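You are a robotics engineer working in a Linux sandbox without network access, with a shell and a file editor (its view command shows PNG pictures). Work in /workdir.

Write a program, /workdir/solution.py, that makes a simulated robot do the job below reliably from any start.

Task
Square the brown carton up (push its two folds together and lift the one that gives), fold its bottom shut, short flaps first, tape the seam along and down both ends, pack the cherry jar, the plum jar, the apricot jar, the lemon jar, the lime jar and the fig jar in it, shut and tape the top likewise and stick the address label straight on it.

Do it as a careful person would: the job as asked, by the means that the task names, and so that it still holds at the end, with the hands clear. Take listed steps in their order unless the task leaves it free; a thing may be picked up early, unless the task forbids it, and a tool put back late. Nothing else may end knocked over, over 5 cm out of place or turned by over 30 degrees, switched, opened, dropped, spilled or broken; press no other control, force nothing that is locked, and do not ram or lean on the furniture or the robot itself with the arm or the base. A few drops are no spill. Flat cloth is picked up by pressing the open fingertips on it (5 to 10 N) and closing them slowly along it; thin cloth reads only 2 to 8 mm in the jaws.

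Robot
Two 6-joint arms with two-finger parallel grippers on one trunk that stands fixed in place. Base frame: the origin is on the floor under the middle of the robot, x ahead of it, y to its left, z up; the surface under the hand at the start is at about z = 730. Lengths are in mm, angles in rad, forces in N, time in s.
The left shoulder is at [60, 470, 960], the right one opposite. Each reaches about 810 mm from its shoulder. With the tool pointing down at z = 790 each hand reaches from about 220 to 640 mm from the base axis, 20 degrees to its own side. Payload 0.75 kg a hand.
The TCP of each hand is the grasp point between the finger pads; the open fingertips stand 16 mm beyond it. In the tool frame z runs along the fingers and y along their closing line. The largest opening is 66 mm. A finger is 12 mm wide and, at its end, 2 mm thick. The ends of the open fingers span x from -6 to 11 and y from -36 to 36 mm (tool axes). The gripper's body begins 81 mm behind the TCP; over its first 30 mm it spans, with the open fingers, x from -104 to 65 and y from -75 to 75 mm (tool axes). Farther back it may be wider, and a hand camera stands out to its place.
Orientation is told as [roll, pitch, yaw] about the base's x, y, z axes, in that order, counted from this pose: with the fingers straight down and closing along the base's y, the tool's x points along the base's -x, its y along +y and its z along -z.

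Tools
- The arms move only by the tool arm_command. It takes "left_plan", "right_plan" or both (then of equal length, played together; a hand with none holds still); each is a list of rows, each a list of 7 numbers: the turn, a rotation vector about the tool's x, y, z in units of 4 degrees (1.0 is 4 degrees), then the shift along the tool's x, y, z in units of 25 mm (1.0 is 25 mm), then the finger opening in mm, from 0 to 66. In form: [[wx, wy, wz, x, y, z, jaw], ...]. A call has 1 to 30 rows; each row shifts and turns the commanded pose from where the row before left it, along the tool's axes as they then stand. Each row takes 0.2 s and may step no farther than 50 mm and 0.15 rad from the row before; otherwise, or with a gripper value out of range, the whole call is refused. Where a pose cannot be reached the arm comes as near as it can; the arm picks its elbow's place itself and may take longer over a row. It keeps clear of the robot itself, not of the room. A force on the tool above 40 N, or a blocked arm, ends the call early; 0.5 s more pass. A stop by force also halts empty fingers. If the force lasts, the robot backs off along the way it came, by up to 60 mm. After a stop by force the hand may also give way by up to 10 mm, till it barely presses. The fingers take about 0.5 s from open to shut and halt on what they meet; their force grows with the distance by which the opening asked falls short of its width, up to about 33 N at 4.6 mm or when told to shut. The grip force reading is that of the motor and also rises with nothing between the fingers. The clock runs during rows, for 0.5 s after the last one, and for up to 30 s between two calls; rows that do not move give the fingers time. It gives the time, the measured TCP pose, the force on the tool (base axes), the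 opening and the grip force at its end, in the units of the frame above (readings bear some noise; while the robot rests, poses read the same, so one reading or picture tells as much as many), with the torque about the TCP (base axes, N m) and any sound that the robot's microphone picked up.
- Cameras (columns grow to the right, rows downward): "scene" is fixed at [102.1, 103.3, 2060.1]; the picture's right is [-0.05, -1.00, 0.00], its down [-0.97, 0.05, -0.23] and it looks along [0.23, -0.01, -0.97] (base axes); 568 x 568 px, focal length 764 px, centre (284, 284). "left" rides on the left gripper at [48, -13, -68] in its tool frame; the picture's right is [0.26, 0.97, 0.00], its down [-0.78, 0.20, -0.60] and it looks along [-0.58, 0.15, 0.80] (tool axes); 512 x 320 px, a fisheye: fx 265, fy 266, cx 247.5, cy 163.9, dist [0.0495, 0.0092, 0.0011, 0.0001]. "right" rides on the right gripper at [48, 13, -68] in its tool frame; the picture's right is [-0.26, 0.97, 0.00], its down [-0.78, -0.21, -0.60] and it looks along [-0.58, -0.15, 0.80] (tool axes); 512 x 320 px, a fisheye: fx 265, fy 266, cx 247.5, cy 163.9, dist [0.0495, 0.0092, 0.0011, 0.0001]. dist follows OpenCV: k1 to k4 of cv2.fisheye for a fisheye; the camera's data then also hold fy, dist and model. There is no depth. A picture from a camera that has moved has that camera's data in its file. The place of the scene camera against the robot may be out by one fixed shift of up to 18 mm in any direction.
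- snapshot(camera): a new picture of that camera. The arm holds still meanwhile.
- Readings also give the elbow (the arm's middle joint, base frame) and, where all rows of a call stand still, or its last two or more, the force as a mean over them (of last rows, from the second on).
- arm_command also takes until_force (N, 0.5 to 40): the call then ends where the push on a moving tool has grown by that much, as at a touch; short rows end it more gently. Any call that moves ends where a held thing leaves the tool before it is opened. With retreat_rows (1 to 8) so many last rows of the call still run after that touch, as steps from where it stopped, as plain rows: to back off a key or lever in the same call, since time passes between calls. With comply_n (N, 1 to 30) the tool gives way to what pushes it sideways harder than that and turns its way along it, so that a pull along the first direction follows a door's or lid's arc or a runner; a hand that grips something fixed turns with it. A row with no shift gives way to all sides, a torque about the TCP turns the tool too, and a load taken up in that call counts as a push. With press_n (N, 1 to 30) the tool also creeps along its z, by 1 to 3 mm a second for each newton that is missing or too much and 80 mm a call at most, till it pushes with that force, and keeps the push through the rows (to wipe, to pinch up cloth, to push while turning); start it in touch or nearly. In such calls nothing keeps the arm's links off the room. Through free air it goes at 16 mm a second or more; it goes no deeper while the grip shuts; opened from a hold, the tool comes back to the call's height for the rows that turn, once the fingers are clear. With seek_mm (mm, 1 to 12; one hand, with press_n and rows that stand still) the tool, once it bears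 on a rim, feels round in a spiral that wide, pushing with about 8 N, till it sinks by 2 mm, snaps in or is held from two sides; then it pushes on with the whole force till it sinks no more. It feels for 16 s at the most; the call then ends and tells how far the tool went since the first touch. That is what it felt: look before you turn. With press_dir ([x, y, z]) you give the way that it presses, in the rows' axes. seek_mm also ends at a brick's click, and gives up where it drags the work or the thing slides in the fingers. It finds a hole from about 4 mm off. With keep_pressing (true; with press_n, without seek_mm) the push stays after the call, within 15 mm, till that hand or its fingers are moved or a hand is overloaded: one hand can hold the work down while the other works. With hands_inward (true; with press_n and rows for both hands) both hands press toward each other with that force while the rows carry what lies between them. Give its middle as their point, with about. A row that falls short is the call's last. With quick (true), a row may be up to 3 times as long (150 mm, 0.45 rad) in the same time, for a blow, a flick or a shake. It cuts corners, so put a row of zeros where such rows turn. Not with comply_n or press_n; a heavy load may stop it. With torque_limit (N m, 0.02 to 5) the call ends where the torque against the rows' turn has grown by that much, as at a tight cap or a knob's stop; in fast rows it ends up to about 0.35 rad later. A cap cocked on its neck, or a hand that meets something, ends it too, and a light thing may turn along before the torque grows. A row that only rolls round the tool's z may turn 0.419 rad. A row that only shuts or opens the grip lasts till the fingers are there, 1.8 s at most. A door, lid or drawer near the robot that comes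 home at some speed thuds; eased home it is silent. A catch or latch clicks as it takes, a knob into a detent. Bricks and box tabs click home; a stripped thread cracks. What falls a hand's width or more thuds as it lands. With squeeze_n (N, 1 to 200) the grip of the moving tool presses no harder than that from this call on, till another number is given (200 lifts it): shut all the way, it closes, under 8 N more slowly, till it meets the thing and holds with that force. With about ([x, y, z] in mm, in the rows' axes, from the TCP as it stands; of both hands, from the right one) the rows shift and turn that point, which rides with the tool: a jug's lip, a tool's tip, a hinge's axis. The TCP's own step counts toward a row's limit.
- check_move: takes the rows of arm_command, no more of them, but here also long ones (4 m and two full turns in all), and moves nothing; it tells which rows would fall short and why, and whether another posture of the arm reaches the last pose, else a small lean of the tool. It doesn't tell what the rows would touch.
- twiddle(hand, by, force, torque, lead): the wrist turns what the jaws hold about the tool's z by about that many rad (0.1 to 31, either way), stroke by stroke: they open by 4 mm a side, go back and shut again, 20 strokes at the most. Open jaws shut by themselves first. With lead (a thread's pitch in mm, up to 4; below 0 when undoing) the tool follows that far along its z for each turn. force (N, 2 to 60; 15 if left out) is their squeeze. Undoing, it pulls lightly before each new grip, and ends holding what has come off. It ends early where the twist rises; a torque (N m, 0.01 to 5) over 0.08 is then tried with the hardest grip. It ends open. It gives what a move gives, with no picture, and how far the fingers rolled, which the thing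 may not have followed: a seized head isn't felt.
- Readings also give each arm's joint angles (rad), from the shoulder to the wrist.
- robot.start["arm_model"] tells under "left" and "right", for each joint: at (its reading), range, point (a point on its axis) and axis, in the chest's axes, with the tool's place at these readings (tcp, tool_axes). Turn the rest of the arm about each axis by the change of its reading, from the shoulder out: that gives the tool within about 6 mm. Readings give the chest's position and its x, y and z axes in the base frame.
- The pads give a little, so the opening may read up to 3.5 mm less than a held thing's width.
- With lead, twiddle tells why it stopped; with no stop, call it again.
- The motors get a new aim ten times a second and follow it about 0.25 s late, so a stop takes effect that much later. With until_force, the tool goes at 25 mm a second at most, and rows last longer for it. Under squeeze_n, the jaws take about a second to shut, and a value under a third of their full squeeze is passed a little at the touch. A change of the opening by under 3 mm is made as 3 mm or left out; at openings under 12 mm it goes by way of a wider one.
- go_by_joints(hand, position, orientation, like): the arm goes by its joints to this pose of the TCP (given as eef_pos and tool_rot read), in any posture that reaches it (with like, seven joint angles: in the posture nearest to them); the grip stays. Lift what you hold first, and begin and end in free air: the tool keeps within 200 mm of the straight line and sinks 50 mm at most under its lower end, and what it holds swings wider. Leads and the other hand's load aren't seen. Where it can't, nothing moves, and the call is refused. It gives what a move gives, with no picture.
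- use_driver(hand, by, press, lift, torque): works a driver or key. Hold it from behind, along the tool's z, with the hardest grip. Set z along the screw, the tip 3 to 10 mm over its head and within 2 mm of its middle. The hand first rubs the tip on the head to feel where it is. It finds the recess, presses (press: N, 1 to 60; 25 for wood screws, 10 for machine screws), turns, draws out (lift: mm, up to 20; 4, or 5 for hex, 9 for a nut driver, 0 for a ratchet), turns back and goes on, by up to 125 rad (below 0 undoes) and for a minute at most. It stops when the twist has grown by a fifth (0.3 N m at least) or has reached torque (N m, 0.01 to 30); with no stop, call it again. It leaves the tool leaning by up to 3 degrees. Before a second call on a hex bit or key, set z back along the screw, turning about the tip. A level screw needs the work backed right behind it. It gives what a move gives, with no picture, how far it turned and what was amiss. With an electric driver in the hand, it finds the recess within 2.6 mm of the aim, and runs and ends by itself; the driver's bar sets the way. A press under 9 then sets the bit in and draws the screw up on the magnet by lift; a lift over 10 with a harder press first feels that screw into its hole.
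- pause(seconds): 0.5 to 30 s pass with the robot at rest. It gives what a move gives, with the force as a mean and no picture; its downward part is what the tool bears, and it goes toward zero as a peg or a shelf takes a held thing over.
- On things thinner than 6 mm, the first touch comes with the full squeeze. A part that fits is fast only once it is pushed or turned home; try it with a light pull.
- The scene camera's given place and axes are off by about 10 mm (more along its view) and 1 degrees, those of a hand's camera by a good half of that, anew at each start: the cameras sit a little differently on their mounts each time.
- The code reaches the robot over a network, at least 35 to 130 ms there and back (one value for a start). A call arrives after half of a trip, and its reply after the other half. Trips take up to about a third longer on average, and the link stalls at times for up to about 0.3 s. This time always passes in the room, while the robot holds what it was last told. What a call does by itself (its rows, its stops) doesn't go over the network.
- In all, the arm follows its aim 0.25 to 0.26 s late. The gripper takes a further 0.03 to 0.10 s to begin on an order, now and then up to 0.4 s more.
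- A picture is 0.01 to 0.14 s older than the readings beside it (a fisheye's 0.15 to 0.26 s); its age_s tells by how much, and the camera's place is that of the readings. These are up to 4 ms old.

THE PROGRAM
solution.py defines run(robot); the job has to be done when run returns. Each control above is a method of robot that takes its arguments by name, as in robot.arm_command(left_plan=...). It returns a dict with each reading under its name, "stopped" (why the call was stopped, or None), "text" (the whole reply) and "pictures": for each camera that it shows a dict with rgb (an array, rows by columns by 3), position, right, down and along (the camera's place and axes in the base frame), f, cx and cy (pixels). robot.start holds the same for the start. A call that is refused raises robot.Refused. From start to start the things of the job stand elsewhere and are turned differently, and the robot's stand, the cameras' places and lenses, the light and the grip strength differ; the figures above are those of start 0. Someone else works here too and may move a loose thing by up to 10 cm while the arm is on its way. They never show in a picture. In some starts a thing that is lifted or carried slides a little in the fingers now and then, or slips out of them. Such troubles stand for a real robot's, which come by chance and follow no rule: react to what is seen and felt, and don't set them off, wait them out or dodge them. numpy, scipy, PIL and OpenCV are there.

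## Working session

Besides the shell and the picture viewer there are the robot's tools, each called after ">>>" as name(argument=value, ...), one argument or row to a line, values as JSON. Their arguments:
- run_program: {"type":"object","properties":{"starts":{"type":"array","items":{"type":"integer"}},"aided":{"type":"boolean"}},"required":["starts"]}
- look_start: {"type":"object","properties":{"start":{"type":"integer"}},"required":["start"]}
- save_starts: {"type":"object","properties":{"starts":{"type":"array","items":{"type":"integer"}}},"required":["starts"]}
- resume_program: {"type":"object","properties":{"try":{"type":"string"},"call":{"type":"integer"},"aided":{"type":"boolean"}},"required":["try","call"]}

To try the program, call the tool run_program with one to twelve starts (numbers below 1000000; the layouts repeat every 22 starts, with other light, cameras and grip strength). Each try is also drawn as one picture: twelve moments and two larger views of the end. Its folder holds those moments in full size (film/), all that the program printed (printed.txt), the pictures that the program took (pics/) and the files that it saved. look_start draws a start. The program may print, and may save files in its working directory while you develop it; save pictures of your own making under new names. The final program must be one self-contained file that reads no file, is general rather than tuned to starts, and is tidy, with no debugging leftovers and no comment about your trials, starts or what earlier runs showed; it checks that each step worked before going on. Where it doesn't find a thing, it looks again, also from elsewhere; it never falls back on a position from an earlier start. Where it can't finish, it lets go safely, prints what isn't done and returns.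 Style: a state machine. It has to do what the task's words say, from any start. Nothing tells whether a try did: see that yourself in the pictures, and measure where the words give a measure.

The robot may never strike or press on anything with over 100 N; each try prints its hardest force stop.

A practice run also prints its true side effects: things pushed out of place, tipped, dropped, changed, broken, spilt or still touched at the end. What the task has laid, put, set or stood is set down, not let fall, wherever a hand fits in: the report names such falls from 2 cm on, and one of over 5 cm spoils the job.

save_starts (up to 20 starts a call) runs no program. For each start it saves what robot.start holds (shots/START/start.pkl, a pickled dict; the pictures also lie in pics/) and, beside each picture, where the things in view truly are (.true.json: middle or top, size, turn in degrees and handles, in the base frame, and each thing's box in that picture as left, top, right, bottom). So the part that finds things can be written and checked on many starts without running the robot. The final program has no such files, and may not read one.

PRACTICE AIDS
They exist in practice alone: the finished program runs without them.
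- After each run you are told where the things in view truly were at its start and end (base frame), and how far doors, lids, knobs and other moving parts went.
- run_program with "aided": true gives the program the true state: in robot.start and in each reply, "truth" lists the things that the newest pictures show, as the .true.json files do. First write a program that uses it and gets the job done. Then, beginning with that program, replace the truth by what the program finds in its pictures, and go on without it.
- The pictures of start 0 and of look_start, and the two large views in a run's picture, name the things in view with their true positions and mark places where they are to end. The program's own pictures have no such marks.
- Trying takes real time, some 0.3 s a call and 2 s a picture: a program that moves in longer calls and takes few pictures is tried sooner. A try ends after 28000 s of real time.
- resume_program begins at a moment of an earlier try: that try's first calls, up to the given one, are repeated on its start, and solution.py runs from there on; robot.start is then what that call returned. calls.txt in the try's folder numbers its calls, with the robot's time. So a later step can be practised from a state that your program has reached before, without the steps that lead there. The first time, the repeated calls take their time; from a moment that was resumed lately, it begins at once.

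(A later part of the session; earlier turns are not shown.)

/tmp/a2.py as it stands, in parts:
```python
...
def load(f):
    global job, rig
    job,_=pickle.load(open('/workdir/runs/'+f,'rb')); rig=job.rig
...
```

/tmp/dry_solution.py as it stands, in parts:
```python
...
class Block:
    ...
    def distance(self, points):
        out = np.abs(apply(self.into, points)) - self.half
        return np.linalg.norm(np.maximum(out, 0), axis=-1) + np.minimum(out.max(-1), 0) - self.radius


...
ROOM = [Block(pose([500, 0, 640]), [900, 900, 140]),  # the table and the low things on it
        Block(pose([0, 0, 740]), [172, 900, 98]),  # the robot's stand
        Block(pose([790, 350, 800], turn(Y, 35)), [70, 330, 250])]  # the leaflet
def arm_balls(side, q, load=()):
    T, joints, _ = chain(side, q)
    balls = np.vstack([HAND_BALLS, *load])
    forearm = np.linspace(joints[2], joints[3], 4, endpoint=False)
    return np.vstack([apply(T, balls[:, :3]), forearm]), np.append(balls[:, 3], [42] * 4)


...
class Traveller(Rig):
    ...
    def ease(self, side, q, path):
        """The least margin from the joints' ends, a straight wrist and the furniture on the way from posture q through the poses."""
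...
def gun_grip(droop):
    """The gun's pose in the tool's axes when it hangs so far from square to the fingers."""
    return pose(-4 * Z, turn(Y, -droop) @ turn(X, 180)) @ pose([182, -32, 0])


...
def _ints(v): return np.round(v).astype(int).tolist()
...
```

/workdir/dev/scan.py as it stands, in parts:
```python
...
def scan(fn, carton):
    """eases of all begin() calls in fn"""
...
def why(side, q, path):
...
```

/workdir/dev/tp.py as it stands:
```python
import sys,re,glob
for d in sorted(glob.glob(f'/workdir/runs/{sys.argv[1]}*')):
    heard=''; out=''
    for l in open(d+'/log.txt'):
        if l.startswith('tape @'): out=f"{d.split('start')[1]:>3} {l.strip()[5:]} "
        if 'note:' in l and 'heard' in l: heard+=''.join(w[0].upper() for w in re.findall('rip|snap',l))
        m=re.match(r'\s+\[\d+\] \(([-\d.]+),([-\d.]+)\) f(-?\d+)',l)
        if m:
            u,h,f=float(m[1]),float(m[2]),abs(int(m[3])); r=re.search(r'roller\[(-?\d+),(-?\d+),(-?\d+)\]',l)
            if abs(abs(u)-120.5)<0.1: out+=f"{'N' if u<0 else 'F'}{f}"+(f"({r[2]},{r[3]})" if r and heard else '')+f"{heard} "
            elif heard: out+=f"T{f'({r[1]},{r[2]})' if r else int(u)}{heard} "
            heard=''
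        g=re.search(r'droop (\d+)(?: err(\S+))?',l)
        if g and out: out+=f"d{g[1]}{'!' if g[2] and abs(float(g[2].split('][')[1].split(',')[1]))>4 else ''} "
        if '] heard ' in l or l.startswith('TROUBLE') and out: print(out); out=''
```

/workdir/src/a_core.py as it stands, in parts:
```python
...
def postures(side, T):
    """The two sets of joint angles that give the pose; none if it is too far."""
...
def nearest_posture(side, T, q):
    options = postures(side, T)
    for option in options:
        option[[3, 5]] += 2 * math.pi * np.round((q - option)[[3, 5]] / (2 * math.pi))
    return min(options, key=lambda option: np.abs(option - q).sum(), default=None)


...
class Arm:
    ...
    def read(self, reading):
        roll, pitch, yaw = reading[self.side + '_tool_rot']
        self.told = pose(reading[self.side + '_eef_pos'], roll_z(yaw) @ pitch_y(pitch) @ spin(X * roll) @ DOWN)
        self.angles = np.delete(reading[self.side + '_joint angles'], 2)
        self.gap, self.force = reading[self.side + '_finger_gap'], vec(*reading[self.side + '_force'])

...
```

```bash
cd /workdir && cat src/e_gun.py; cat dev/harness.py; cat dev/lg.sh
```

```text
# ---------------------------------------------------------------- the tape gun
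# Its frame is in the roller's middle: x away from the handle, y to the side of the roll, z along the roller.


def gun_grip(droop):
    """The gun's pose in the tool's axes when it hangs so far from square to the fingers."""
    return pose(-4 * Z, turn(Y, -droop) @ turn(X, 180)) @ pose([182, -32, 0])


GUN_GRASP = inv(gun_grip(35))  # slanted, so that the gun's weight can turn it but little before its handle meets the hand
GUN_BALLS = np.array([[0, 0, 0, 28], [-20, 25, 0, 28], [-106, 58, 0, 58], [-200, 32, 0, 20], [-280, 32, 0, 20]], float)


def gun_load(grip):
    return np.column_stack([apply(grip, GUN_BALLS[:, :3]), GUN_BALLS[:, 3]])


GRIP_YIELD = 2.5  # degrees for each N m
SIDE_YIELD, LOW_SAG = 4.0, 4.0  # the loaded arm leaves the roller so far to its side, and so much lower on the upright carton's walls
BY_WALL, ON_TOP = 120.5, 14.5  # the roller's middle when it touches an end wall or the top
# The stages of taping: the roller's place along the seam and its height, the gun's slant, and the force on the roller.
# The roller would stick at the carton's edges, so at each of them it leaves the carton and lands anew.
ROLLER_WAY = {'to near end': [(-160, 40, 95, 0, 0), (-129, -50, 95, 0, 0)],
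              'near end': [(-BY_WALL, -50, 95, -12, 0), (-BY_WALL, -27, 95, -12, 0), (-BY_WALL, -8, 95, -12, 0)],
              'to top': [(-126, 4, 95, 0, 0), (-126, 16, 95, 0, 0), (-116, 30, 92, 0, 0), (-95, 24, 92, 0, 0)],
              'first half': [(-95, ON_TOP, 92, 0, 1), (-93, ON_TOP, 92, 0, 7), (-70, ON_TOP, 92, 0, 9), (-10, ON_TOP, 86, 0, 10)],
              'second half': [(50, ON_TOP, 83, 0, 11), (102, ON_TOP, 80, 0, 11)],
              'to far end': [(112, 24, 76, 0, 0), (128, 20, 62, 0, 0), (132, 4, 46, 0, 0), (128, -6, 36, 0, 0)],
              'far end': [(BY_WALL, -7, 36, 12, 0), (BY_WALL, -28, 36, 12, 0), (BY_WALL, -50, 36, 12, 0)],
              'cut': [(BY_WALL, -50, 56, 12, 0), (BY_WALL, -50, 62, 12, 0)],
              'away': [(142, -42, 56, 0, 0), (140, 35, 60, 0, 0)]}

HANDLE = ((CORNERS * (58, 4, 9))[:, None] + 7 * BALL).reshape(-1, 3) + (-228, 32, 0)
ROLL_MIDDLE = vec(-104.5, 60.5, 0)
ROLL_FACE = ROLL_MIDDLE + 55 * CIRCLE + 23.7 * Z
ROLL = np.vstack([ROLL_FACE, ROLL_FACE * (1, 1, -1)])
GUN_LEVEL = TABLE + 29


def gun_edges(view, gun, reach):
    """Points on the gun's outlines, their outward directions, how many pixels farther out an edge lies, and how clear it is."""
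    red, green, _ = np.moveaxis(view.colours, -1, 0)
    tints, redness = np.dstack([np.sqrt(view.colours), warmth(view.colours)]), np.minimum((red - green) / (red + green + 0.03), 0.3)
    offsets, beside_handle, found = np.linspace(-reach, reach, 4 * reach + 1), view.draw([apply(gun, HANDLE)]) == 0, []
    for solid, image, free in ((ROLL, tints, beside_handle), (ROLL_FACE, tints, beside_handle), (HANDLE, redness, True)):
        points, outward = view.outline(apply(gun, solid))
        pixels = view.project(points)[:, None] + outward[:, None] * offsets[:, None]
        seen = sample(np.uint8(view.shown & free), pixels, cv2.BORDER_CONSTANT).all(1)
        slope = np.linalg.norm(np.gradient(np.atleast_3d(sample(image, pixels)), axis=1), axis=-1)
        slope = cv2.GaussianBlur(slope, (5, 3), 1.0) * np.exp(-0.5 * (offsets / reach) ** 2)
        found.append([part[seen] for part in (points, outward, offsets[slope.argmax(1)], np.minimum(slope.max(1) / 0.01, 1))])
    return map(np.concatenate, zip(*found))


def trace_gun(view, guess, doubt):
    """Fit the gun's outlines near a guess that may be off by so many mm and degrees about its grip.

    Gives its pose and the share of the outlines that lies on edges.
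    """
    grip, x = pose(GUN_GRASP[:3, 3]), np.zeros(6)

    def placed(values):
        return guess @ grip @ pose(values[:3] * doubt[:3], spin(np.radians(values[3:] * doubt[3:]))) @ inv(grip)

    for reach in (20, 12, 8, 5, 4, 3):
        points, outward, miss, clear = gun_edges(view, placed(x), reach)
        moved = [view.project(apply(placed(x + way / 100) @ inv(placed(x)), points)) for way in np.eye(6)]
        slopes, step = np.column_stack([100 * ((pixels - view.project(points)) * outward).sum(1) for pixels in moved]), np.zeros(6)
        for width in np.maximum(reach / 4 * 0.8 ** np.arange(12), 1):
            weight = clear / (1 + ((miss - slopes @ step) / width) ** 2) ** 2 / width ** 2 / 10
            step = np.linalg.solve(slopes.T * weight @ slopes + np.eye(6), slopes.T * weight @ miss - x)
        x = x + step
    return placed(x), np.sum(clear * (np.abs(miss - slopes @ step) < 1.5)) / max(len(miss), 40)


def held_gun(picture, hand, last):
    """The gun's pose in the axes of the hand whose own picture shows it, or None. It is likely to be near its last one."""
    view = View(picture, apply(hand @ last, [-175, 32, 16]), 75, 0.4)
    guesses = [last] + [shifted(gun_grip(droop), off * X) for droop in (35, 42, 49, 56) for off in (0, 9)]
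    fits = [trace_gun(view, hand @ guess, vec(6, 2, 5, 1, 8, 3)) for guess in guesses]
    gun, share = max(fits, key=lambda fit: fit[1] - 0.008 * apart(fit[0], hand @ last)[1])
    return inv(hand) @ gun if share > 0.68 else None


def spot_gun(picture):
    """The pose of the gun where it lies on the table, or None: an orange ring with a red middle, and a red handle."""
    step = 4.0
    colours, shown, points = plan_view(picture, (150, -300), (800, 900), GUN_LEVEL + 20, step)
    red, green, blue = np.moveaxis(colours, -1, 0)
    hue, warm = (green - blue) / (np.abs(red - blue) + 0.01), shown & (warmth(colours) > 0.2)
    is_red, is_orange = (np.float32(warm & mask) for mask in (hue < 0.22, (hue > 0.26) & (hue < 0.8)))
    radius = step * np.hypot(*np.mgrid[-14:15, -14:15])
    hub, ring = (mask / np.float32(mask.sum()) for mask in (radius < 35, (radius > 41) & (radius < 54)))
    score = np.minimum(cv2.filter2D(is_red, -1, hub), cv2.filter2D(is_orange, -1, ring))
    middle, line = points[np.unravel_index(score.argmax(), score.shape)], np.linspace((-290, 32, 0), (-170, 32, 0), 20)
    poses = [pose(middle - 20 * Z, turn(Z, yaw)) @ pose(-ROLL_MIDDLE) for yaw in range(0, 360, 3)]
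    reds = sample(cv2.blur(is_red, (5, 5)), np.array([(apply(T, line) - points[0, 0])[:, 1::-1] / step for T in poses])).mean(1)
    if score.max() < 0.45 or reds.max() < 0.4:
        return None
    guess = poses[reds.argmax()]
    gun, share = trace_gun(View(picture, apply(guess, [-170, 45, 0]), 170, 0.9), guess, vec(10, 10, 2, 0.3, 0.3, 4))
    return gun if share > 0.5 else None


# ---- dev only
import pickle, sys, types, base64, traceback, time as _time
SLOW = 200
np.set_printoptions(precision=2, suppress=True, linewidth=170)
DRY = False
import builtins
def _log(*a):
    if DRY: return builtins.print(*a)
    with open('log.txt', 'a') as f: builtins.print(*a, file=f)
_M = types.ModuleType('sol'); sys.modules['sol'] = _M; _mod = Rig.__module__
for _n, _c in list(globals().items()):
    if isinstance(_c, type) and _c.__module__ == _mod and _n[0] != '_' and _n not in dir(__import__('builtins')): _c.__module__ = 'sol'; setattr(_M, _n, _c)
_call = Rig.call
def _logged(self, name, **a):
    self.n = getattr(self, 'n', 0) + 1
    w0 = _time.time(); t0 = getattr(self, 'time', 0); r = _call(self, name, **a); self.wall = _time.time() - w0
    if not DRY and name != 'snapshot' and self.wall > 6 + 6 * (r.get('time', t0) - t0):
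        _log(f"  SLOW #{self.n} {self.wall:.0f} s for {r.get('time', t0) - t0:.1f}"); self.slow = getattr(self, 'slow', 0) + self.wall
        if self.slow > SLOW: raise _Stop
    if 'truth' in r: self.truth = {t['name'].replace('brown carton ', ''): t for t in r['truth']}; self.recent = {**(getattr(self, 'recent', {}) if name == 'snapshot' else {}), **self.truth}
    if 'time' in r: self.time = r['time']
    if 'left_force' in r: self.F = {s: r[s + '_force'] for s in SIDE}
    odd = [l[:150] for l in r['text'].split('\n') if l and not l.startswith(('left_', 'right_', 'chest', 'time', 'left joints allow', 'right joints allow', 'hardest press', 'stops so far'))]
    if odd and name not in ('snapshot', 'go_by_joints'): _log('  note:', odd)
    if name == 'arm_command' and not DRY:
        for s in SIDE:
            if s + '_plan' in a:
                m = self[s]; q = nearest_posture(s, m.sent, m.angles)
                if q is not None: _log(f"     #{self.n} {s[0]} n{len(a[s + '_plan'])} lag{_ints((m.sent - m.told)[:3, 3])} {apart(m.sent, m.told)[1]:.0f}d dq{np.round(np.degrees(q - m.angles), 1).tolist()} F{_ints(r[s + '_force'])} g{m.gap:.1f}".replace(', ', ','))
    return r
Rig.call = _logged
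_pic = Rig.picture
def _picture(self, camera):
    p = _pic(self, camera)
    if not DRY:
        pickle.dump(dict(pic=p.__dict__.copy(), truth=getattr(self, 'truth', None), q={s: self[s].q for s in SIDE}, state=getattr(self, 'state', None), fix=getattr(self, 'fix', None),
                         expect=getattr(self, 'expected', None)), open(f'p_{self.n:03d}_{camera}.pkl', 'wb'))
    return p
Rig.picture = _picture
def _ints(v): return np.round(v).astype(int).tolist()
def true_tube(g):
    t = g.truth; th = getattr(g, 'th', 90.0 if getattr(g, 'expected', 'S')[0] != 'Lying' else g.expected[1][3])
    for k in ('left wall', 'right wall'):
        if k in t: th = t[k]['now']
    if 'back wall' in t: th = 180 - t['back wall']['now']
    g.th = th; d = vec(-cos(th), sin(th), 0) * 75; u = 105 * X
    P = {'back wall': d, 'left wall': u, 'right wall': -u}
    for e, s in (('bottom', -1), ('top', 1)):
        P[f'front {e} flap'] = -d + Z * 56 * s; P[f'back {e} flap'] = d + Z * 56 * s
        P[f'left {e} flap'] = u + Z * 52 * s; P[f'right {e} flap'] = -u + Z * 52 * s
    A = [p for k, p in P.items() if k in t]; B = [t[k]['pivot'] if 'flap' in k else t[k]['centre'] for k in P if k in t]
    if 'inside' in t: A.append(-d + vec(0, 75, -50)); B.append(t['inside']['top'])
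    if len(A) < 3: return None
    A = np.array(A); B = np.array(B, float); U, _, V = np.linalg.svd((B - B.mean(0)).T @ (A - A.mean(0)))
    R = U @ np.diag([1, 1, np.linalg.det(U @ V)]) @ V
    return g.fix @ pose(B.mean(0) - R @ A.mean(0), R), th, P
def true_carton(g, guess):
    r = true_tube(g)
    if r is None: return guess
    C, th, P = r
    if abs(C[2, 2]) < 0.7:
        p = apply(C, P['front top flap'] * (1, 1, 0)); L = Lying(p[0], p[1], heading(C[:3, 2]), th); L.tilt = C[2, :3]
        return L
    end = 'top' if C[2, 2] > 0 else 'bottom'; ref = guess.yaw if isinstance(guess, Standing) else 40
    yaw = ref + wrap(heading(C[:3, 0]) - ref, 180); flaps = list(guess.flaps) if isinstance(guess, Standing) else [0] * 4
    for k, p in P.items():
        if end in k and k in g.truth: flaps[round((heading(C[:3, :3] @ (p * (1, 1, 0))) - yaw) / 90) % 4] = g.truth[k]['now']
    S = Standing(*C[:2, 3], yaw, wrap(heading(C[:3, :3] @ P['back wall']) - yaw - 90, 180), *flaps, rim=guess.rim if isinstance(guess, Standing) else C[2, 3] + 56); S.tilt = vec(*C[2, :2], C[2, 3] + 56)
    return S
def _show(c): return f"{type(c).__name__[0]}{_ints(c.values)}" + (f" t{np.round(c.tilt, 2).tolist()}" if hasattr(c, 'tilt') else '')
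def _err(T, G):
    if T is None or G is None: return ' err ?'
    E = inv(T) @ G; return f" err{np.round(E[:3, 3], 1).tolist()}{np.round(np.degrees(rotvec(E[:3, :3])), 1).tolist()}"
def true_label(g):
    t = g.truth.get('address label')
    return None if not t else g.fix @ pose(t['centre'], turn(Z, t['yaw'] + 90))
def _note(self, tag, T=None):
    if DRY: return
    g = self.rig; t = f"  [{getattr(g, 'time', 0):.0f}] {tag}"; aided = hasattr(g, 'fix')
    if tag == 'seen': return
    if tag.startswith('agreement'): self.said = tag[10:]; return
    if tag == 'gun': return _log((t + (f" {_ints(T[:3, 3])} {heading(T[:3, 0]):.0f}" if T is not None else ' none') + (_err(true_gun(g, np.eye(3)), T) if aided else '')).replace(', ', ','))
    if tag == 'grip':
        A = forward('left', g['left'].q)
        if T is not None: t += f" {_ints(T[:3, 3])} droop {-math.degrees(rotvec(T[:3, :3] @ turn(X, 180))[1]):.0f}" + (_err(true_gun(g, (A @ T)[:3, :3]), A @ T) if aided else '')
        return _log(t.replace(', ', ','))
    if tag.startswith('label'):
        if aided and T is None and true_label(g) is not None: L = inv(true_carton(g, self.carton).T) @ true_label(g); t += f" true {_ints(L[:3, 3])} {heading(L[:3, 0]):.0f} {g.truth['address label']}"
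        return _log((t + (_err(true_label(g), T) if aided and T is not None else '')).replace(', ', ','))
    for s in SIDE:
        m = g[s]; A = m.at
        if np.abs(m.goal - PARK).max() > 0.06: t += f" {s[0].upper()} e{_ints(A[:3,3]-m.aimed[:3,3])} {apart(A,m.aimed)[1]:.0f}d F{_ints(g.F[s])} g{m.gap:.0f}"
    if aided and self.carton is not None: t += ' ' + _show(true_carton(g, self.carton))
    if aided and self.gun_grip is not None and 'red tape gun' in g.truth:
        B = inv(true_carton(g, self.carton).T) @ true_gun(g, g['left'].at[:3, :3] @ self.gun_grip[:3, :3]); t += f" roller{_ints(B[:3, 3])} h{math.degrees(math.atan2(-B[2, 0], -B[0, 0])):.0f} ax{_ints(57 * B[[0, 2], 2])}"
    _log(t.replace(', ', ','))
Job.note = _note
_expect = Job.expect
def _expect2(self, c): _expect(self, c); self.rig.expected = (type(c).__name__, c.values, getattr(c, 'rim', None))
Job.expect = _expect2
_look = Job.look
def _shadow_look(self, expected, *hinges):
    g = self.rig; self.said = '?'; trouble = pictures = None; n0 = getattr(g, 'n', 0)
    if DRY:
        self.expect(expected); g.peek(middle_of(expected)); g.park(); return []
    if hasattr(g, 'truth') and not hasattr(g, 'fix'):
        d = np.array([self.jars[k] - g.first[k + ' jar']['centre'] for k in self.jars if k + ' jar' in g.first]); g.fix = pose([*np.median(d, 0)[:2], 0]); _log('  fix', g.fix[:2, 3], 'spread', d[:, :2].std(0))
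    try: pictures = _look(self, expected, *hinges)
    except Trouble as e:
        if self.said == '?': raise
        trouble = e
    t = f"  [{g.time:.0f}] look {n0}-{g.n} {self.said} {_show(self.carton)}"
    if hasattr(g, 'fix'):
        keep = g.truth; g.truth = g.recent; true = true_carton(g, self.carton); g.truth = keep
        if true is not self.carton:
            same = type(true) is type(self.carton); e = self.carton.values - true.values if same else None
            t += f" err{np.round(e, 1).tolist()}" if same else ' TRUE ' + _show(true)
            if SHADOW and (trouble or not same or np.abs(e[:3]).max() > 6 or np.abs(e[3:]).max() > 10): self.expect(true); t += ' SUBST'; trouble = None; pictures = pictures or []
    _log(t.replace(', ', ','))
    if trouble: raise trouble
    return pictures
Job.look = _shadow_look
def _dump(job, state):
    g = job.rig; keep = g.robot, g.reading; g.robot = g.reading = None
    sc = job.scene; job.scene = None; pickle.dump((job, state), open(f'ck_{g.n:03d}_{state}.pkl', 'wb')); g.robot, g.reading = keep; job.scene = sc
class _Stop(Exception): pass
_step = Job.step
def _step2(self, state):
    global RESUMED
    g = self.rig
    if RESUMED:
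        state, RESUMED = RESUMED, None; self.visits.clear(); self.tries = 0
        if state in ('make_room', 'pack', 'draw_near'): self.glance()
    if STOP and state == STOP.split(':')[0] and (':' not in STOP or self.seams == int(STOP[-1])) or state == 'recover' and sum(n for (s, _), n in self.visits.items() if s == 'recover') > TROUBLES: raise _Stop
    if not DRY and hasattr(g, 'n'): _dump(self, state)
    g.state = state; _log(f"{state} @{getattr(g, 'n', 0)}")
    try: return _step(self, state)
    except (Trouble, ValueError) as e:
        _log('TROUBLE', state, str(e)[:150], [f.lineno for f in traceback.extract_tb(sys.exc_info()[2])][2:]); self.note('at')
        if not DRY: g.picture('scene')
        raise
Job.step = _step2
RESUMED = None
def run(robot):
    global RESUMED
    if RESUME:
        job, state = pickle.loads(base64.b64decode(RESUME)); job.rig.robot = robot; job.rig.reading = robot.start; RESUMED = FIRST or state
        for a in job.rig.arms.values(): a.read(robot.start)
    else: job = Job(robot)
    if 'truth' in robot.start and not RESUME: job.rig.first = {t['name']: t for t in robot.start['truth']}
    try: job.work()
    except _Stop: print('stopped', job.rig.state)
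def true_gun(g, guess):
    t = g.truth.get('red tape gun')
    if not t: return None
    c = np.array(t['centre']); h = np.array(t['handles'][0]); yaw = math.radians(t['yaw'])
    def res(w):
        R = guess @ spin(w)
        return [*(R @ vec(-93.4, -18.3, 0) - (h - c)), 100 * (math.acos(np.clip(R[2, 2], -1, 1)) - math.radians(t['tilt'])), 100 * (R[1, 0] * math.cos(yaw) - R[0, 0] * math.sin(yaw)), *(w * (300 if len(g.loads['left']) else 0.5, 0.5, 0.5))]
    R = guess @ spin(least_squares(res, np.full(3, 1e-3)).x)
    return g.fix @ pose(c + R @ vec(141.5, -50.5, 0), R)
_travel = Traveller.travel
def _tr(self, jaw=None, **goals):
    _travel(self, jaw, **goals)
    for s in goals:
        if np.abs(self[s].q - self[s].goal).max() > 0.1: _log('  OFF', s, self[s].q, self[s].goal)
Traveller.travel = _tr
# lg.sh run start from-pattern nlines  (no per-call lines unless 5th arg)
f=$(ls -d /workdir/runs/$1*_start$2)/log.txt
if [ -n "$5" ]; then grep -A $4 -m1 -- "$3" $f; else grep -v '^     #' $f | grep -A $4 -m1 -- "$3"; fi | cut -c1-${W:-200}
```

```bash
cd /workdir && python3 dev/tp.py 100 2>&1 | cut -c1-260
```

```text
 44 @309 d48 N6(4,-53)R N9(0,-31)R N9(-1,-13)R d51 T(-95,-4)R T(-74,-3)R T(-33,-3)RR T(51,-3)RRR T(111,-4)RR d52 F6(-6,-10)R F9(-5,-27)R F9(-6,-47)R F9(-7,-51)S 
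 45 @278 d43 N6(0,-54)R N9(-3,-34)R N9(-4,-15)R d46 T(-95,-3)R T(-75,-3)R T(-35,-5)RR T(51,-6)RRRR T(104,-10)RR d47 F6(-6,-12)R F9(-10,-27)R F9(-12,-50)R F9(-11,-54)S 
 45 @764 d36 N6(1,-50)R N9(-2,-35)R N9(-1,-13)R d38 T(-94,1)R T(-75,2)R T(-35,1)RR T(48,1)RRR T(101,-2)RR d39 F6(2,-2)R F9(4,-27)R F9(3,-52)R F9(2,-56)SRS 
 47 @285 d50 N6(1,-47)R N9(-2,-24)R N9(-2,-5)R d51 T(-94,4)R T(-75,4)R T(-33,4)RR T(54,10)RRR T(116,7)RR d49 F6 F9(0,-16)R F12(-2,-33)R F12(-1,-56)R F12(3,-54)S 
 47 @717 d51 N6(4,-47)R N9(1,-28)R N9(0,-11)R d51 T(-74,4)R T(-10,5)RR T(50,8)RR T(102,5)R d51 F6(-2,-8)R F9(-1,-29)R F9(-1,-53)R F9(0,-56)SRS 
 51 @258 d50 N6(-1,-48)R N9(-5,-25)R N9(-6,-5)R d51 T(-94,-4)R T(-75,-2)R T(-32,-4)RR T(52,-1)RRR T(118,2)RR d50 F6 F9(-4,-8)R F12(-4,-28)R F12(-4,-49)R F12(1,-53)S 
 51 @693 d51 N6(1,-46)R N9(2,-29)R N9(0,-12)R d50 T(-96,-1)R T(-75,-2)R T(-37,-2)R T(53,4)RRR T(113,-1)RR d51 F6(-2,-9)R F9(-2,-32)R F9(-1,-52)R F9(-1,-57)SRS 
 53 @311 d50 N6(-2,-53)R N9(-5,-29)R N9(-6,-10)R d50 T(-91,-2)R T(-73,-3)R T(-33,-2)RR T(50,2)RRR T(103,-2)RR d49 F6 F9(-4,-4)R F12(-4,-25)R F12(-6,-46)R F12(-4,-49)S 
 55 @267 d38 N6(7,-49)R N9(4,-31)R N9(4,-12)R d41 T(-99,3)R T(-77,4)R T(-38,2)R T(50,1)RRR T(101,-3)RR d42 F6(3,-15)R F9(4,-37)R F9(4,-59)R F9(1,-54)S 
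 56 @275 d51 N6(-3,-45)R N9(-5,-25)R N9(-6,-3)R d51 T(-93,-4)R T(-75,-4)R T(-33,-4)RR T(50,0)RRR T(110,-4)RR d50 F6 F9(-6,-15)R F12(-2,-28)R F12(-1,-51)R F12(2,-55)S 
 56 @661 d51 N6(-3,-47)R N9(-3,-30)R N9(-3,-15)R d51 T(-70,1)R T(-37,2)R T(55,5)RRR T(115,5)R d51 F6(-3,-11)R F9(-5,-32)R F9(-5,-54)R F9(-3,-57)SRS 
 61 @271 d45 N6(1,-53)R N9(-5,-32)R N9(-3,-12)R d49 T(-96,2)R T(-75,2)R T(-34,1)RR T(49,1)RRR T(115,1)RR d50 F6(5,-14)R F9(3,-33)R F9(3,-57)R F9(2,-55)S 
 61 @733 d42 N6(-4,-48)R N9(-5,-33)R N9(-6,-14)R d45 T(-98,0)R T(-76,-1)R T(-37,-2)R T(49,-1)RRR T(99,-2)RR d47 F6(0,-12)R F9(-2,-29)R F9(-4,-54)R F9(0,-56)SRS 
 62 @278 d40 N6(6,-47)R N9(0,-26)R N9(-1,-8)R d47 T(-103,6)R T(-80,2)R T(-41,-2)R T(52,-7)RRR T(103,-16)RR d47 F6(-10,-11)R F9(-5,-30)R F9(-5,-54)R F9(-7,-53)S 
 63 @340 d46 N6(8,-48)R N9(4,-24)R N9(4,-10)R d49 T(-94,8)R T(-78,8)R T(-35,4)RR T(53,6)RRR T(117,4)RR d49 F6(2,-15)R F9(1,-36)R F9(1,-59)R F9(-2,-55)S 
 63 @759 d36 N6(-5,-45)R N9(-6,-29)R N9(-7,-11)R d38 T(-76,0)R T(-35,-3)R T(53,-1)RRR T(118,-3)RR d40 F6 F9 F12 F15 F15(-8,11)R F15(-10,9)R F15(-12,11)R F18(-8,10)R F15 F18 T(96,-7)R 
 64 @299 d53 N6(-3,-53)R N9(-6,-30)R N9(-5,-12)R d53 T(-94,-3)R T(-30,-3)RR T(53,-2)RRR T(116,-2)RR d52 F6 F9(-10,-15)R F12(-5,-34)R F12(-3,-55)R F12(0,-55)S 
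 64 @389 d52 N6 N9(-1,-53)R N12(-2,-30)R N12(0,-11)R d50 T(-96,-3)R T(-74,-4)R T(-31,-3)RR T(49,-2)RRR T(104,-4)RR d51 F6(-6,-12)R F9 F12(2,-36)R F12(0,-55)R F12(3,-54)S 
 64 @828 d51 N6(-7,-50)R N9(-7,-34)R N9(-6,-14)R d53 T(-95,0)R T(-74,-1)R T(-32,2)RR T(53,4)RRR T(103,-1)RR d53 F6(0,-4)R F9(-4,-24)R F9(-4,-45)R F9(3,-51)S 
```

```bash
cd /workdir && for s in 53 55 64; do echo == $s; grep -v '^     #' runs/100_start$s/log.txt | grep -n -E "^(fetch_gun|return_gun|TROUBLE|recover)|gun |at handle|grip |note:" | cut -c1-230 | head -32; done
```

```text
== 53
20:  note: ['stopped in row 3 (left hand): the force on the tool passed its limit at 40 N (the readings are from after the stop); the commanded pose is now the mea']
21:TROUBLE slide a move was cut short: stopped in row 3 (left hand): the force on the tool passed its limit at 40 N (the readings are from after the stop); the command [1673, 396, 409, 434]
23:recover @103
77:fetch_gun @273
78:  [458] gun [626,449,758] 2 err[4.5,-0.2,-1.4][-0.0,-0.0,-0.4]
79:  [466] at handle L e[1,1,-1] 0d F[-3,1,2] g56 S[349,46,39,4,85,50,90,47]
81:  [472] grip [122,33,132] droop 50 err[4.0,0.4,-1.0][-0.0,0.2,0.5]
82:aim_gun @294
83:  [484] grip [121,35,132] droop 50 err[2.8,0.3,-4.7][0.0,1.4,-0.3]
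90:  [502] grip [121,35,131] droop 50 err[1.9,-1.8,-3.3][0.0,0.9,-0.6]
92:  note: ['heard: rip']
94:  note: ['heard: rip']
96:  note: ['heard: rip']
102:  [518] grip [123,35,133] droop 50 err[2.2,-1.6,-4.6][0.0,1.4,-0.9]
105:  note: ['heard: rip']
107:  note: ['heard: rip']
109:  note: ['heard: rip, rip']
111:  note: ['heard: rip']
112:  note: ['heard: rip, rip']
114:  note: ['heard: rip, rip']
120:  [545] grip [124,34,132] droop 49 err[1.6,2.2,-4.3][-0.0,0.9,-0.1]
123:  note: ['heard: rip']
125:  note: ['heard: rip']
127:  note: ['heard: rip']
129:  note: ['heard: snap']
134:return_gun @354
135:TROUBLE return_gun the left hand has no way to work at [420. 473. 909.] [2031, 895, 838]
137:recover @355
138:return_gun @359
139:TROUBLE return_gun the left hand has no way to work at [420. 473. 909.] [2031, 895, 838]
141:recover @360
142:  note: ['left hand out of reach, approached as far as the arm can: row 1 (row 1: the arm is stretched; short by 8.0 mm and 0.0 rad)']
== 55
64:fetch_gun @212
65:  [371] gun [689,465,759] 6 err[4.8,-0.5,0.2][-0.0,-0.1,-0.2]
66:  [379] at handle L e[23,0,39] 6d F[-16,2,36] g56 S[341,45,37,0,82,50,87,51] t[-0.0,-0.0,917.03]
67:TROUBLE fetch_gun the hand does not get down to the handle [1923]
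69:recover @225
71:fetch_gun @235
72:  [407] gun [711,463,759] 4 err[5.2,-0.6,0.2][-0.0,-0.1,-0.5]
73:  [417] at handle L e[-2,0,-3] 0d F[-5,0,2] g56 S[340,45,37,0,82,50,85,50]
75:  [424] grip [147,32,103] droop 37 err[3.6,1.8,-0.1][0.0,0.3,0.9]
76:aim_gun @253
77:  [435] grip [146,35,102] droop 38 err[2.4,1.9,-2.6][0.0,1.0,-0.7]
84:  [451] grip [145,35,102] droop 38 err[1.8,-0.1,-4.4][-0.0,1.2,-0.7]
86:  note: ['heard: rip']
88:  note: ['heard: rip']
90:  note: ['heard: rip']
96:  [467] grip [141,33,112] droop 41 err[0.3,1.4,-2.8][0.0,1.1,-0.8]
99:  note: ['heard: rip']
101:  note: ['heard: rip']
103:  note: ['heard: rip']
105:  note: ['heard: rip']
106:  note: ['heard: rip, rip']
108:  note: ['heard: rip, rip']
114:  [495] grip [141,34,113] droop 42 err[-0.3,1.4,-3.1][-0.0,1.0,-0.3]
116:  note: ['heard: rip']
118:  note: ['heard: rip']
120:  note: ['heard: rip']
122:  note: ['heard: snap']
127:return_gun @310
128:TROUBLE return_gun the left hand has no way to work at [482. 474. 911.] [2031, 895, 838]
130:recover @311
131:return_gun @315
132:TROUBLE return_gun the left hand has no way to work at [482. 474. 911.] [2031, 895, 838]
== 64
68:fetch_gun @244
69:  [427] gun [550,465,756] 5 err[-9.4,3.3,-2.6][-0.0,0.1,0.8]
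70:  [435] at handle L e[-1,-2,-1] 0d F[-4,-1,3] g56 S[339,46,39,0,85,50,85,49]
72:  [441] grip [117,33,140] droop 53 err[-7.4,3.5,-3.9][-0.0,1.6,0.5]
73:aim_gun @285
74:  [454] grip [117,34,139] droop 53 err[-1.9,3.0,-7.5][-0.0,1.5,0.6]
81:  [469] grip [117,34,139] droop 53 err[-2.3,1.7,-5.8][0.0,1.3,0.1]
83:  note: ['heard: rip']
85:  note: ['heard: rip']
87:  note: ['heard: rip']
93:  [485] grip [119,32,141] droop 53 err[-1.9,0.9,-5.6][0.0,1.5,-0.1]
96:  note: ['heard: rip']
99:  note: ['heard: rip, rip']
101:  note: ['heard: rip']
102:  note: ['heard: rip, rip']
104:  note: ['heard: rip, rip']
110:  [513] grip [120,35,140] droop 52 err[1.5,0.5,1.8][-0.0,1.5,0.5]
113:  note: ['heard: rip']
115:  note: ['heard: rip']
117:  note: ['heard: rip']
119:  note: ['heard: snap']
124:return_gun @346
125:  note: ['heard: thud', 'stopped in row 23 (left hand): the held thing left the tool; the commanded pose is now the measured one']
126:TROUBLE return_gun a move was cut short: stopped in row 23 (left hand): the held thing left the tool; the commanded pose is now the measured one [2031, 896, 2410, 891, 879, 409, 434]
128:recover @348
130:fetch_gun @360
131:  [565] gun [623,409,757] 20 err[-6.5,6.1,-2.0][-0.0,0.1,1.0]
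132:  [570] at handle L e[0,0,-3] 1d F[-5,1,4] g56 S[338,49,38,0,85,88,85,87] t[0.0,-0.01,917.07]
134:  [576] grip [116,34,140] droop 54 err[-5.2,6.1,-8.8][-0.0,3.5,0.7]
135:aim_gun @372
136:  [588] grip [120,34,136] droop 52 err[-2.5,1.5,-7.8][0.0,2.1,-0.1]
143:  [605] grip [119,35,136] droop 52 err[-2.0,1.7,-8.5][0.0,2.2,0.1]
```

```bash
cd /workdir && cat dev/env.py dev/scan.py; cat /tmp/g2.py | head -40; cat /tmp/ed1.py | head -20
```

```text
import sys, glob, pickle
exec(''.join(open(f).read() for f in sorted(glob.glob('/workdir/src/[a-y]_*.py'))))
np.set_printoptions(precision=2, suppress=True, linewidth=170)
class _R: start = pickle.load(open('/workdir/shots/0/start.pkl', 'rb'))
job = Job(_R); rig = job.rig
def best(side, paths):
    return max([rig.ease(side, q, p) for p in paths for q in postures(side, p[0])] + [-1])
def limits(side, path):
    q = postures(side, path[0]); 
    if not q: return 'far'
    q = q[0]; out = [q]
    for T in path[1:]:
        q = nearest_posture(side, T, q)
        if q is None: return 'far'
        out.append(q)
    return np.min(out, 0), np.max(out, 0)
import types
M = types.ModuleType('sol'); sys.modules['sol'] = M; M.__dict__.update(globals())
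def ck(run, state, k=0):
    global job, rig
    job, _ = pickle.load(open(sorted(glob.glob(f'/workdir/runs/{run}*/ck_*_{state}.pkl'))[k], 'rb')); rig = job.rig
    for a in rig.arms.values(): a.__dict__.setdefault('bearing', np.zeros(3))
def pic(f):
    d = pickle.load(open(f, 'rb')); p = Picture.__new__(Picture); p.__dict__.update(d['pic']); return p, d

def _ints(v): return np.round(v).astype(int).tolist()
exec(open('/workdir/dev/env.py').read())
class Done(Exception): pass
def scan(fn, carton):
    """eases of all begin() calls in fn"""
    log = []
    def begin(jaw=None, **choices):
        out = []
        for side, paths in choices.items():
            e = [(rig.ease(side, q, p), k, j) for k, p in enumerate(paths) for j, q in enumerate(postures(side, p[0]))] or [(-1, 0, 0)]
            v, k, j = max(e, key=lambda t: t[0] - 0.05 * t[2]); log.append(f'{side[0]}{v:.2f}' + ('f' if j else '')); out.append(paths[k])
        return out
    rig.begin = begin
    for n in ('move', 'grip', 'park', 'settle'): setattr(rig, n, lambda *a, **k: None)
    job.look = job.note = job.feel_gun = lambda *a, **k: None
    job.carton = carton
    job.expect = lambda c: None
    fn(); return ' '.join(log)
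def tape_ease(carton, droops=(37, 43)):
    job.carton = carton; out = []
    for d in droops:
        job.gun_grip = gun_grip(d); rig.loads['left'] = gun_load(job.gun_grip); path = [job.roller(s)[0] for part in ROLLER_WAY.values() for s in part]
        out.append(max([rig.ease('left', q, path) for q in postures('left', path[0])] + [-1]))
    rig.loads['left'] = ()
    return ' '.join(f'{v:.2f}' for v in out)
def why(side, q, path):
    w = {}
    for A, B in zip(path[:1] + path, path):
        for T in between(A, B, steps(A, B, 40, 8)):
            last, q = q, nearest_posture(side, T, q)
            if q is None: return 'far'
            points, radii = arm_balls(side, q, rig.loads[side])
            d = {f'q{i}': min(q[i] - RANGE[i, 0], RANGE[i, 1] - q[i]) for i in range(6)}
            d['elbow'] = (60 + math.sin(q[0]) * math.sin(q[1] + ELBOW_BEND) * UPPER_ARM) / 100 if side == 'left' and q[0] > 0 else 1
            d['bend'] = 2 * wrist_bend(last, q)[0] - 0.1
            for k, b in zip(('stand', 'leaflet'), ROOM[1:]): d[k] = 0.1 + np.min(b.distance(points) - radii) / 100
            for k, v in d.items(): w[k] = min(w.get(k, 9), v)
    return ' '.join(f'{k}={v:.2f}' for k, v in w.items() if v < 0.3)
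exec(open('/workdir/dev/scan.py').read())
s=pickle.load(open('/workdir/shots/0/start.pkl','rb')); P=Picture('left',s['pictures']['left'])
for off in (0,0.09,-0.09):
  rig['left'].offset[3]=off
  for x,y,yaw in ((546,446,-4),(560,461,6),(576,438,5),(598,473,5),(600,460,0),(600,480,-8),(600,440,15),(626,468,7),(650,465,5),(688,463,8),(704,462,0),(720,470,4)):
    gun=pose([x,y,757],turn(Z,yaw))
    try: path=job.gun_path(gun)
    except Trouble: print(x,y,yaw,'NO'); continue
    q,_=rig.entry('left',[path]); qs=[nearest_posture('left',T,q) for T in path]
    C=path[0]@MOUNT['left']
    print(x,y,yaw,'askew',round(wrap(heading(path[-1][:3,2])-yaw)),'q4',np.round([q[4] for q in qs],2),'q3',np.round([q[3] for q in qs],2),f'{rig.ease("left",q,path):.2f}',_ints(P.project(apply(gun,ROLL_MIDDLE+24*Z),C)),_ints(P.project(apply(gun,[-228,32,0]),C)))
old=shifted(gun@GUN_GRASP,40*gun[:3,0]+170*Z)@MOUNT['left']; print(_ints(P.project(apply(gun,ROLL_MIDDLE+24*Z),old)),_ints(P.project(apply(gun,[-228,32,0]),old)))
print('label')
for yaw in (32,38,45):
  for y in (5,25,45):
    o=[]
    for x in (350,367,385):
        job.carton=Standing(x,y,yaw,0,90,90,90,90,rim=UPRIGHT); t=''
        for side in SIDE:
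            Ps=touch_paths(side,job.label_place); c=rig.prefer(side,Ps)
            try: q,p=rig.entry(side,c); t+=f"{side[0]}{[j for j,z in enumerate(Ps) if z is p][0]}:{rig.ease(side,q,p):.2f} "
            except Trouble: t+=side[0]+'NO '
        o.append(t)
    print(yaw,y,'| '.join(o))
import re
def sub(f, a, b):
    s = open(f).read(); assert s.count(a) == 1, (f, a, s.count(a)); open(f, 'w').write(s.replace(a, b))
def cut(f, start, end, new):
    s = open(f).read(); i = s.index(start); j = s.index(end, i); open(f, 'w').write(s[:i] + new + s[j:])
```

```bash
cd /workdir && ls runs/100_start64 | grep -v -E '^(p_|ck_)'; grep -v '^     #' runs/100_start64/log.txt | sed -n '120,135p' | cut -c1-250; grep -n -A12 '^return_gun @346' runs/100_start64/log.txt | cut -c1-200; grep -E '^(34[5-9]|35[0-1])' runs/100_start64/calls.txt | cut -c1-250
```

```text
calls.txt
film
film.png
log.txt
pics
printed.txt
solution.py
  [528] (120.5,-50) f12 {'snap': 1} L e[0,-3,2] 1d F[14,4,-4] g26 R e[3,0,-3] 1d F[-1,0,27] g30 S[338,48,38,0,90,90,90,90] t[0.0,0.0,916.92] roller[132,0,-55] h60 ax[2,2]
  [530] (142,-42) f0 {} L e[-1,1,3] 0d F[-9,2,-6] g24 R e[3,0,-3] 1d F[0,-1,27] g30 S[338,48,38,0,90,90,90,90] t[0.0,0.0,916.92] roller[166,-6,-48] h64 ax[0,1]
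  [532] (140,35) f0 {} L e[1,1,1] 0d F[-2,1,-8] g24 R e[3,0,-3] 1d F[0,0,28] g30 S[338,48,38,0,90,90,90,90] t[0.0,0.0,916.92] roller[167,-3,27] h69 ax[0,1]
  [537] heard 3 {'rip': 2} {'rip': 2} 3 L e[0,1,5] 0d F[1,-1,-6] g24 S[339,49,38,0,90,90,85,90] t[0.0,-0.0,916.84] roller[165,-5,30] h68 ax[0,1]
return_gun @346
  note: ['heard: thud', 'stopped in row 23 (left hand): the held thing left the tool; the commanded pose is now the measured one']
TROUBLE return_gun a move was cut short: stopped in row 23 (left hand): the held thing left the tool; the commanded pose is now the measured one [2031, 896, 2410, 891, 879, 409, 434]
  [543] at L e[-1,0,0] 0d F[0,0,-2] g0 S[337,47,38,0,85,50,90,90] t[-0.0,-0.0,916.85] roller[445,109,-97] h-166 ax[2,45]
recover @348
  [558] look 352-360 [0.93] S[338,48,39,-1,85,88,85,87] err[-0.6,-1.6,0.7,-0.5,-5.0,-1.9,0.0,-3.4]
fetch_gun @360
  [565] gun [623,409,757] 20 err[-6.5,6.1,-2.0][-0.0,0.1,1.0]
  [570] at handle L e[0,0,-3] 1d F[-5,1,4] g56 S[338,49,38,0,85,88,85,87] t[0.0,-0.01,917.07]
  [572] pinched 22.0 L e[0,-1,-3] 0d F[-4,1,5] g22 S[338,49,38,0,85,88,85,87] t[0.0,-0.01,917.07]
  [576] grip [116,34,140] droop 54 err[-5.2,6.1,-8.8][-0.0,3.5,0.7]
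aim_gun @372
439:return_gun @346
440-  note: ['heard: thud', 'stopped in row 23 (left hand): the held thing left the tool; the commanded pose is now the measured one']
441-     #347 l n30 lag[33,-353,155] 113d dq[8.6,28.2,-70.5,120.0,36.4,3.1] F[0,0,-2] g0.0
442-TROUBLE return_gun a move was cut short: stopped in row 23 (left hand): the held thing left the tool; the commanded pose is now the measured one [2031, 896, 2410, 891, 879, 409, 434]
443-  [543] at L e[-1,0,0] 0d F[0,0,-2] g0 S[337,47,38,0,85,50,90,90] t[-0.0,-0.0,916.85] roller[445,109,-97] h-166 ax[2,45]
444-recover @348
445-     #350 l n2 lag[0,0,0] 0d dq[0.0,-0.2,0.1,0.2,-0.1,-0.1] F[-1,0,-1] g14.1
446-     #351 r n2 lag[3,2,-1] 1d dq[0.2,1.2,-0.8,-0.1,0.5,0.2] F[4,3,3] g43.7
447-     #352 l n12 lag[53,42,-140] 1d dq[-12.4,14.5,14.0,-19.3,-22.8,26.5] F[2,0,-4] g14.1
448-     #353 l n12 lag[192,276,-18] 72d dq[-34.2,-12.5,32.9,-55.4,-35.7,-51.2] F[-3,4,-7] g66.1
449-     #353 r n12 lag[20,-222,-111] 32d dq[-31.7,-26.9,49.4,1.2,-13.1,-0.2] F[-4,-6,-6] g65.7
450-     #357 l n6 lag[-49,-135,120] 28d dq[25.0,10.1,-31.7,0.6,11.7,-0.3] F[4,-3,3] g66.1
451-     #357 r n6 lag[-22,220,114] 31d dq[30.2,26.0,-49.7,0.1,14.0,0.1] F[5,2,2] g65.7
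345 533.4 s arm_command
346 537.1 s arm_command
347 542.8 s arm_command
348 542.9 s snapshot
349 544.5 s pause
350 545.5 s arm_command
351 546.4 s arm_command
```

```bash
cd /workdir && cat > /tmp/r1.py <<'E'
exec(open('/workdir/dev/scan.py').read())
for s in (53,55,64):
    fs=sorted(glob.glob(f'/workdir/runs/100_start{s}/ck_*_return_gun.pkl'))
    job,_=pickle.load(open(fs[0 if s!=64 else 2],'rb')); rig=job.rig
    p=job.gun_home
    print(s,[ _ints(T[:3,3]) for T in p], _ints(job.gun_grip[:3,3]))
    for q in postures('left',p[0]): print('  ',q,rig.ease('left',q,p),why('left',q,p))
    q=postures('left',p[0])[0]
    for T in p:
        q=nearest_posture('left',T,q); pts,r=arm_balls('left',q,rig.loads['left']); print('     ',[np.round(np.min(b.distance(pts)-r)) for b in ROOM], np.argmin(ROOM[1].distance(pts)-r), np.argmin(ROOM[2].distance(pts)-r))
E
python3 /tmp/r1.py
```

```text
53 [[420, 473, 909], [445, 474, 844], [445, 474, 799], [445, 474, 754]] [124, 34, 132]
   [ 0.11 -0.12  2.65 -2.61  0.43 -0.35] -0.013596570650903167 q3=0.26 leaflet=-0.01
   [ 0.11 -0.12  2.65  0.53 -0.43  2.79] -0.013650167242258524 q5=0.09 leaflet=-0.01
      [np.float64(87.0), np.float64(106.0), np.float64(138.0)] 8 11
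      [np.float64(13.0), np.float64(118.0), np.float64(61.0)] 8 11
      [np.float64(-40.0), np.float64(118.0), np.float64(25.0)] 8 11
      [np.float64(-94.0), np.float64(122.0), np.float64(-11.0)] 8 11
55 [[482, 474, 911], [507, 477, 846], [507, 477, 801], [507, 477, 756]] [141, 34, 113]
   [ 0.06  0.04  2.44 -2.73  0.36 -0.29] -0.3772588278110365 q3=0.28 bend=0.25 leaflet=-0.38
   [ 0.06  0.04  2.44  0.41 -0.36  2.85] -0.37462949450419014 q5=0.17 bend=0.25 leaflet=-0.38
      [np.float64(88.0), np.float64(163.0), np.float64(108.0)] 8 11
      [np.float64(26.0), np.float64(178.0), np.float64(29.0)] 8 11
      [np.float64(-27.0), np.float64(179.0), np.float64(-9.0)] 8 11
      [np.float64(-81.0), np.float64(183.0), np.float64(-48.0)] 8 11
64 [[419, 370, 909], [443, 379, 844], [443, 379, 799], [443, 379, 754]] [120, 36, 140]
   [ 0.66  0.05  2.45 -1.61  0.79 -0.8 ] -0.04427363776297938 leaflet=-0.04
   [ 0.66  0.05  2.45  1.53 -0.79  2.34] 0.008896902980255278 leaflet=-0.04
      [np.float64(86.0), np.float64(110.0), np.float64(131.0)] 8 11
      [np.float64(10.0), np.float64(121.0), np.float64(57.0)] 8 11
      [np.float64(-44.0), np.float64(122.0), np.float64(21.0)] 8 11
      [np.float64(-100.0), np.float64(125.0), np.float64(-14.0)] 8 11
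```

```bash
cd /workdir && grep -v '^     #' runs/100_start64/log.txt | sed -n '103,123p' | cut -c1-250 | sed -E 's/ R e\[[^S]*S\[[^r]*/ /'; echo; for s in 45 47 51 53 55 56 61 63; do echo == $s; grep -E '\((142|140),' runs/100_start$s/log.txt | sed -E 's/ R e\[[^S]*S\[[^r]*/ /' | cut -c1-150; done
```

```text
  [503] (50,14.5) f0 {'rip': 1} L e[1,3,-1] 1d F[0,-4,3] g22 roller[53,-2,14] h83 ax[-1,2]
  note: ['heard: rip, rip']
  [506] (102,14.5) f0 {'rip': 2} L e[7,6,-8] 1d F[-6,5,-6] g22 roller[116,-2,7] h82 ax[0,2]
  [507] (112,24) f0 {} L e[2,6,8] 1d F[-7,4,-9] g22 roller[123,-6,32] h78 ax[0,0]
  [509] (128,20) f0 {} L e[3,8,9] 1d F[-10,3,-9] g22 roller[141,-6,28] h64 ax[0,0]
  [511] (132,4) f0 {} L e[4,10,8] 2d F[-7,2,-6] g22 roller[148,-6,8] h49 ax[0,0]
  [512] (128,-6) f0 {} L e[5,9,8] 2d F[-5,1,-4] g22 roller[143,-7,-3] h39 ax[1,0]
  [513] grip [120,35,140] droop 52 err[1.5,0.5,1.8][-0.0,1.5,0.5]
  [515] (128,-6) f0 {} L e[4,10,7] 2d F[2,0,-1] g22 roller[141,-7,-3] h38 ax[1,-1]
  [519] (120.5,-7) f6 {} L e[-1,-2,-3] 1d F[12,0,-5] g22 roller[122,-7,-14] h38 ax[1,1]
  note: ['heard: rip']
  [521] (120.5,-7) f9 {'rip': 1} L e[-2,-4,-1] 0d F[5,3,-5] g23 roller[122,-10,-15] h39 ax[1,1]
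  note: ['heard: rip']
  [523] (120.5,-28) f12 {'rip': 1} L e[-3,-6,2] 1d F[7,3,-2] g24 roller[121,-5,-34] h39 ax[2,1]
  note: ['heard: rip']
  [525] (120.5,-50) f12 {'rip': 1} L e[-4,-6,3] 1d F[7,4,0] g24 roller[123,-3,-55] h40 ax[2,1]
  note: ['heard: snap']
  [528] (120.5,-50) f12 {'snap': 1} L e[0,-3,2] 1d F[14,4,-4] g26 roller[132,0,-55] h60 ax[2,2]
  [530] (142,-42) f0 {} L e[-1,1,3] 0d F[-9,2,-6] g24 roller[166,-6,-48] h64 ax[0,1]
  [532] (140,35) f0 {} L e[1,1,1] 0d F[-2,1,-8] g24 roller[167,-3,27] h69 ax[0,1]
  [537] heard 3 {'rip': 2} {'rip': 2} 3 L e[0,1,5] 0d F[1,-1,-6] g24 S[339,49,38,0,90,90,85,90] t[0.0,-0.0,916.84] roller[165,-5,30] h68 ax[0,1]

== 45
  [490] (142,-42) f0 {} L e[0,1,9] 0d F[-6,2,-4] g23 roller[158,-14,-41] h62 ax[1,-2]
  [492] (140,35) f0 {} L e[-1,0,4] 0d F[0,0,-7] g23 roller[153,-15,33] h65 ax[1,-2]
  [1243] (142,-42) f0 {} L e[0,0,-3] 1d F[-3,0,-7] g23 roller[159,3,-48] h62 ax[0,2]
  [1245] (140,35) f0 {} L e[0,-2,-5] 1d F[0,0,-8] g23 roller[158,1,24] h66 ax[0,2]
== 47
  [527] (142,-42) f0 {} L e[0,0,3] 1d F[-10,3,-6] g24 roller[165,-1,-50] h63 ax[-1,-1]
  [529] (140,35) f0 {} L e[-2,0,-2] 0d F[1,0,-8] g24 roller[163,1,25] h67 ax[0,0]
  [1234] (142,-42) f0 {} L e[1,1,-1] 1d F[-6,3,-6] g23 roller[161,1,-46] h61 ax[1,1]
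  [1237] (140,35) f0 {} L e[0,0,-4] 1d F[0,1,-8] g23 roller[161,2,24] h66 ax[1,2]
== 51
  [494] (142,-42) f0 {} L e[-1,0,10] 1d F[-8,2,-6] g24 roller[168,1,-43] h64 ax[1,1]
  [497] (140,35) f0 {} L e[-2,1,6] 1d F[0,0,-8] g24 roller[163,-1,32] h67 ax[1,0]
  [1220] (142,-42) f0 {} L e[-1,-2,-1] 1d F[-9,2,-5] g24 roller[159,1,-47] h62 ax[2,1]
  [1222] (140,35) f0 {} L e[-1,-2,-3] 1d F[0,-1,-8] g24 roller[156,1,25] h66 ax[2,1]
== 53
  [560] (142,-42) f0 {} L e[-4,2,5] 1d F[-6,3,-5] g23 roller[165,-3,-44] h62 ax[0,0]
  [562] (140,35) f0 {} L e[-3,1,2] 1d F[0,0,-7] g23 roller[164,-2,31] h66 ax[1,0]
== 55
  [508] (142,-42) f0 {} L e[-1,0,0] 1d F[-8,3,-6] g23 roller[150,-6,-49] h60 ax[-1,-1]
  [510] (140,35) f0 {} L e[1,-2,-3] 1d F[0,0,-7] g22 roller[146,-10,26] h63 ax[-1,-2]
== 56
  [515] (142,-42) f0 {} L e[-6,1,9] 1d F[-8,3,-6] g24 roller[160,-3,-44] h63 ax[1,0]
  [517] (140,35) f0 {} L e[-6,0,2] 1d F[3,-1,-6] g24 roller[159,-3,27] h67 ax[1,0]
  [1165] (142,-42) f0 {} L e[-1,-1,1] 1d F[-8,2,-4] g23 roller[159,-3,-45] h62 ax[-1,1]
  [1167] (140,35) f0 {} L e[-1,-3,-6] 2d F[1,0,-8] g23 roller[153,-1,23] h64 ax[0,1]
== 61
  [507] (142,-42) f0 {} L e[-1,1,1] 1d F[-9,2,-6] g23 roller[159,3,-49] h62 ax[-1,1]
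  [509] (140,35) f0 {} L e[1,1,-5] 1d F[0,0,-7] g23 roller[158,4,24] h66 ax[0,1]
  [1266] (142,-42) f0 {} L e[-2,1,-3] 1d F[-7,1,-5] g23 roller[159,2,-49] h62 ax[0,1]
  [1268] (140,35) f0 {} L e[-3,-1,-8] 1d F[1,1,-9] g23 roller[156,1,21] h66 ax[1,1]
== 63
  [584] (142,-42) f0 {} L e[-4,-3,3] 1d F[-8,3,-7] g23 roller[153,1,-46] h62 ax[1,1]
  [587] (140,35) f0 {} L e[-4,-3,-3] 1d F[1,-1,-8] g23 roller[150,-3,26] h65 ax[0,0]
  [1277] (142,-42) f0 {'rip': 1} L e[0,-9,22] 6d F[-6,1,8] g24 roller[96,-7,10] h40 ax[0,3]
  [1279] (140,35) f0 {'rip': 1} L e[0,-4,-9] 1d F[1,0,-8] g22 roller[141,0,25] h60 ax[1,2]
```

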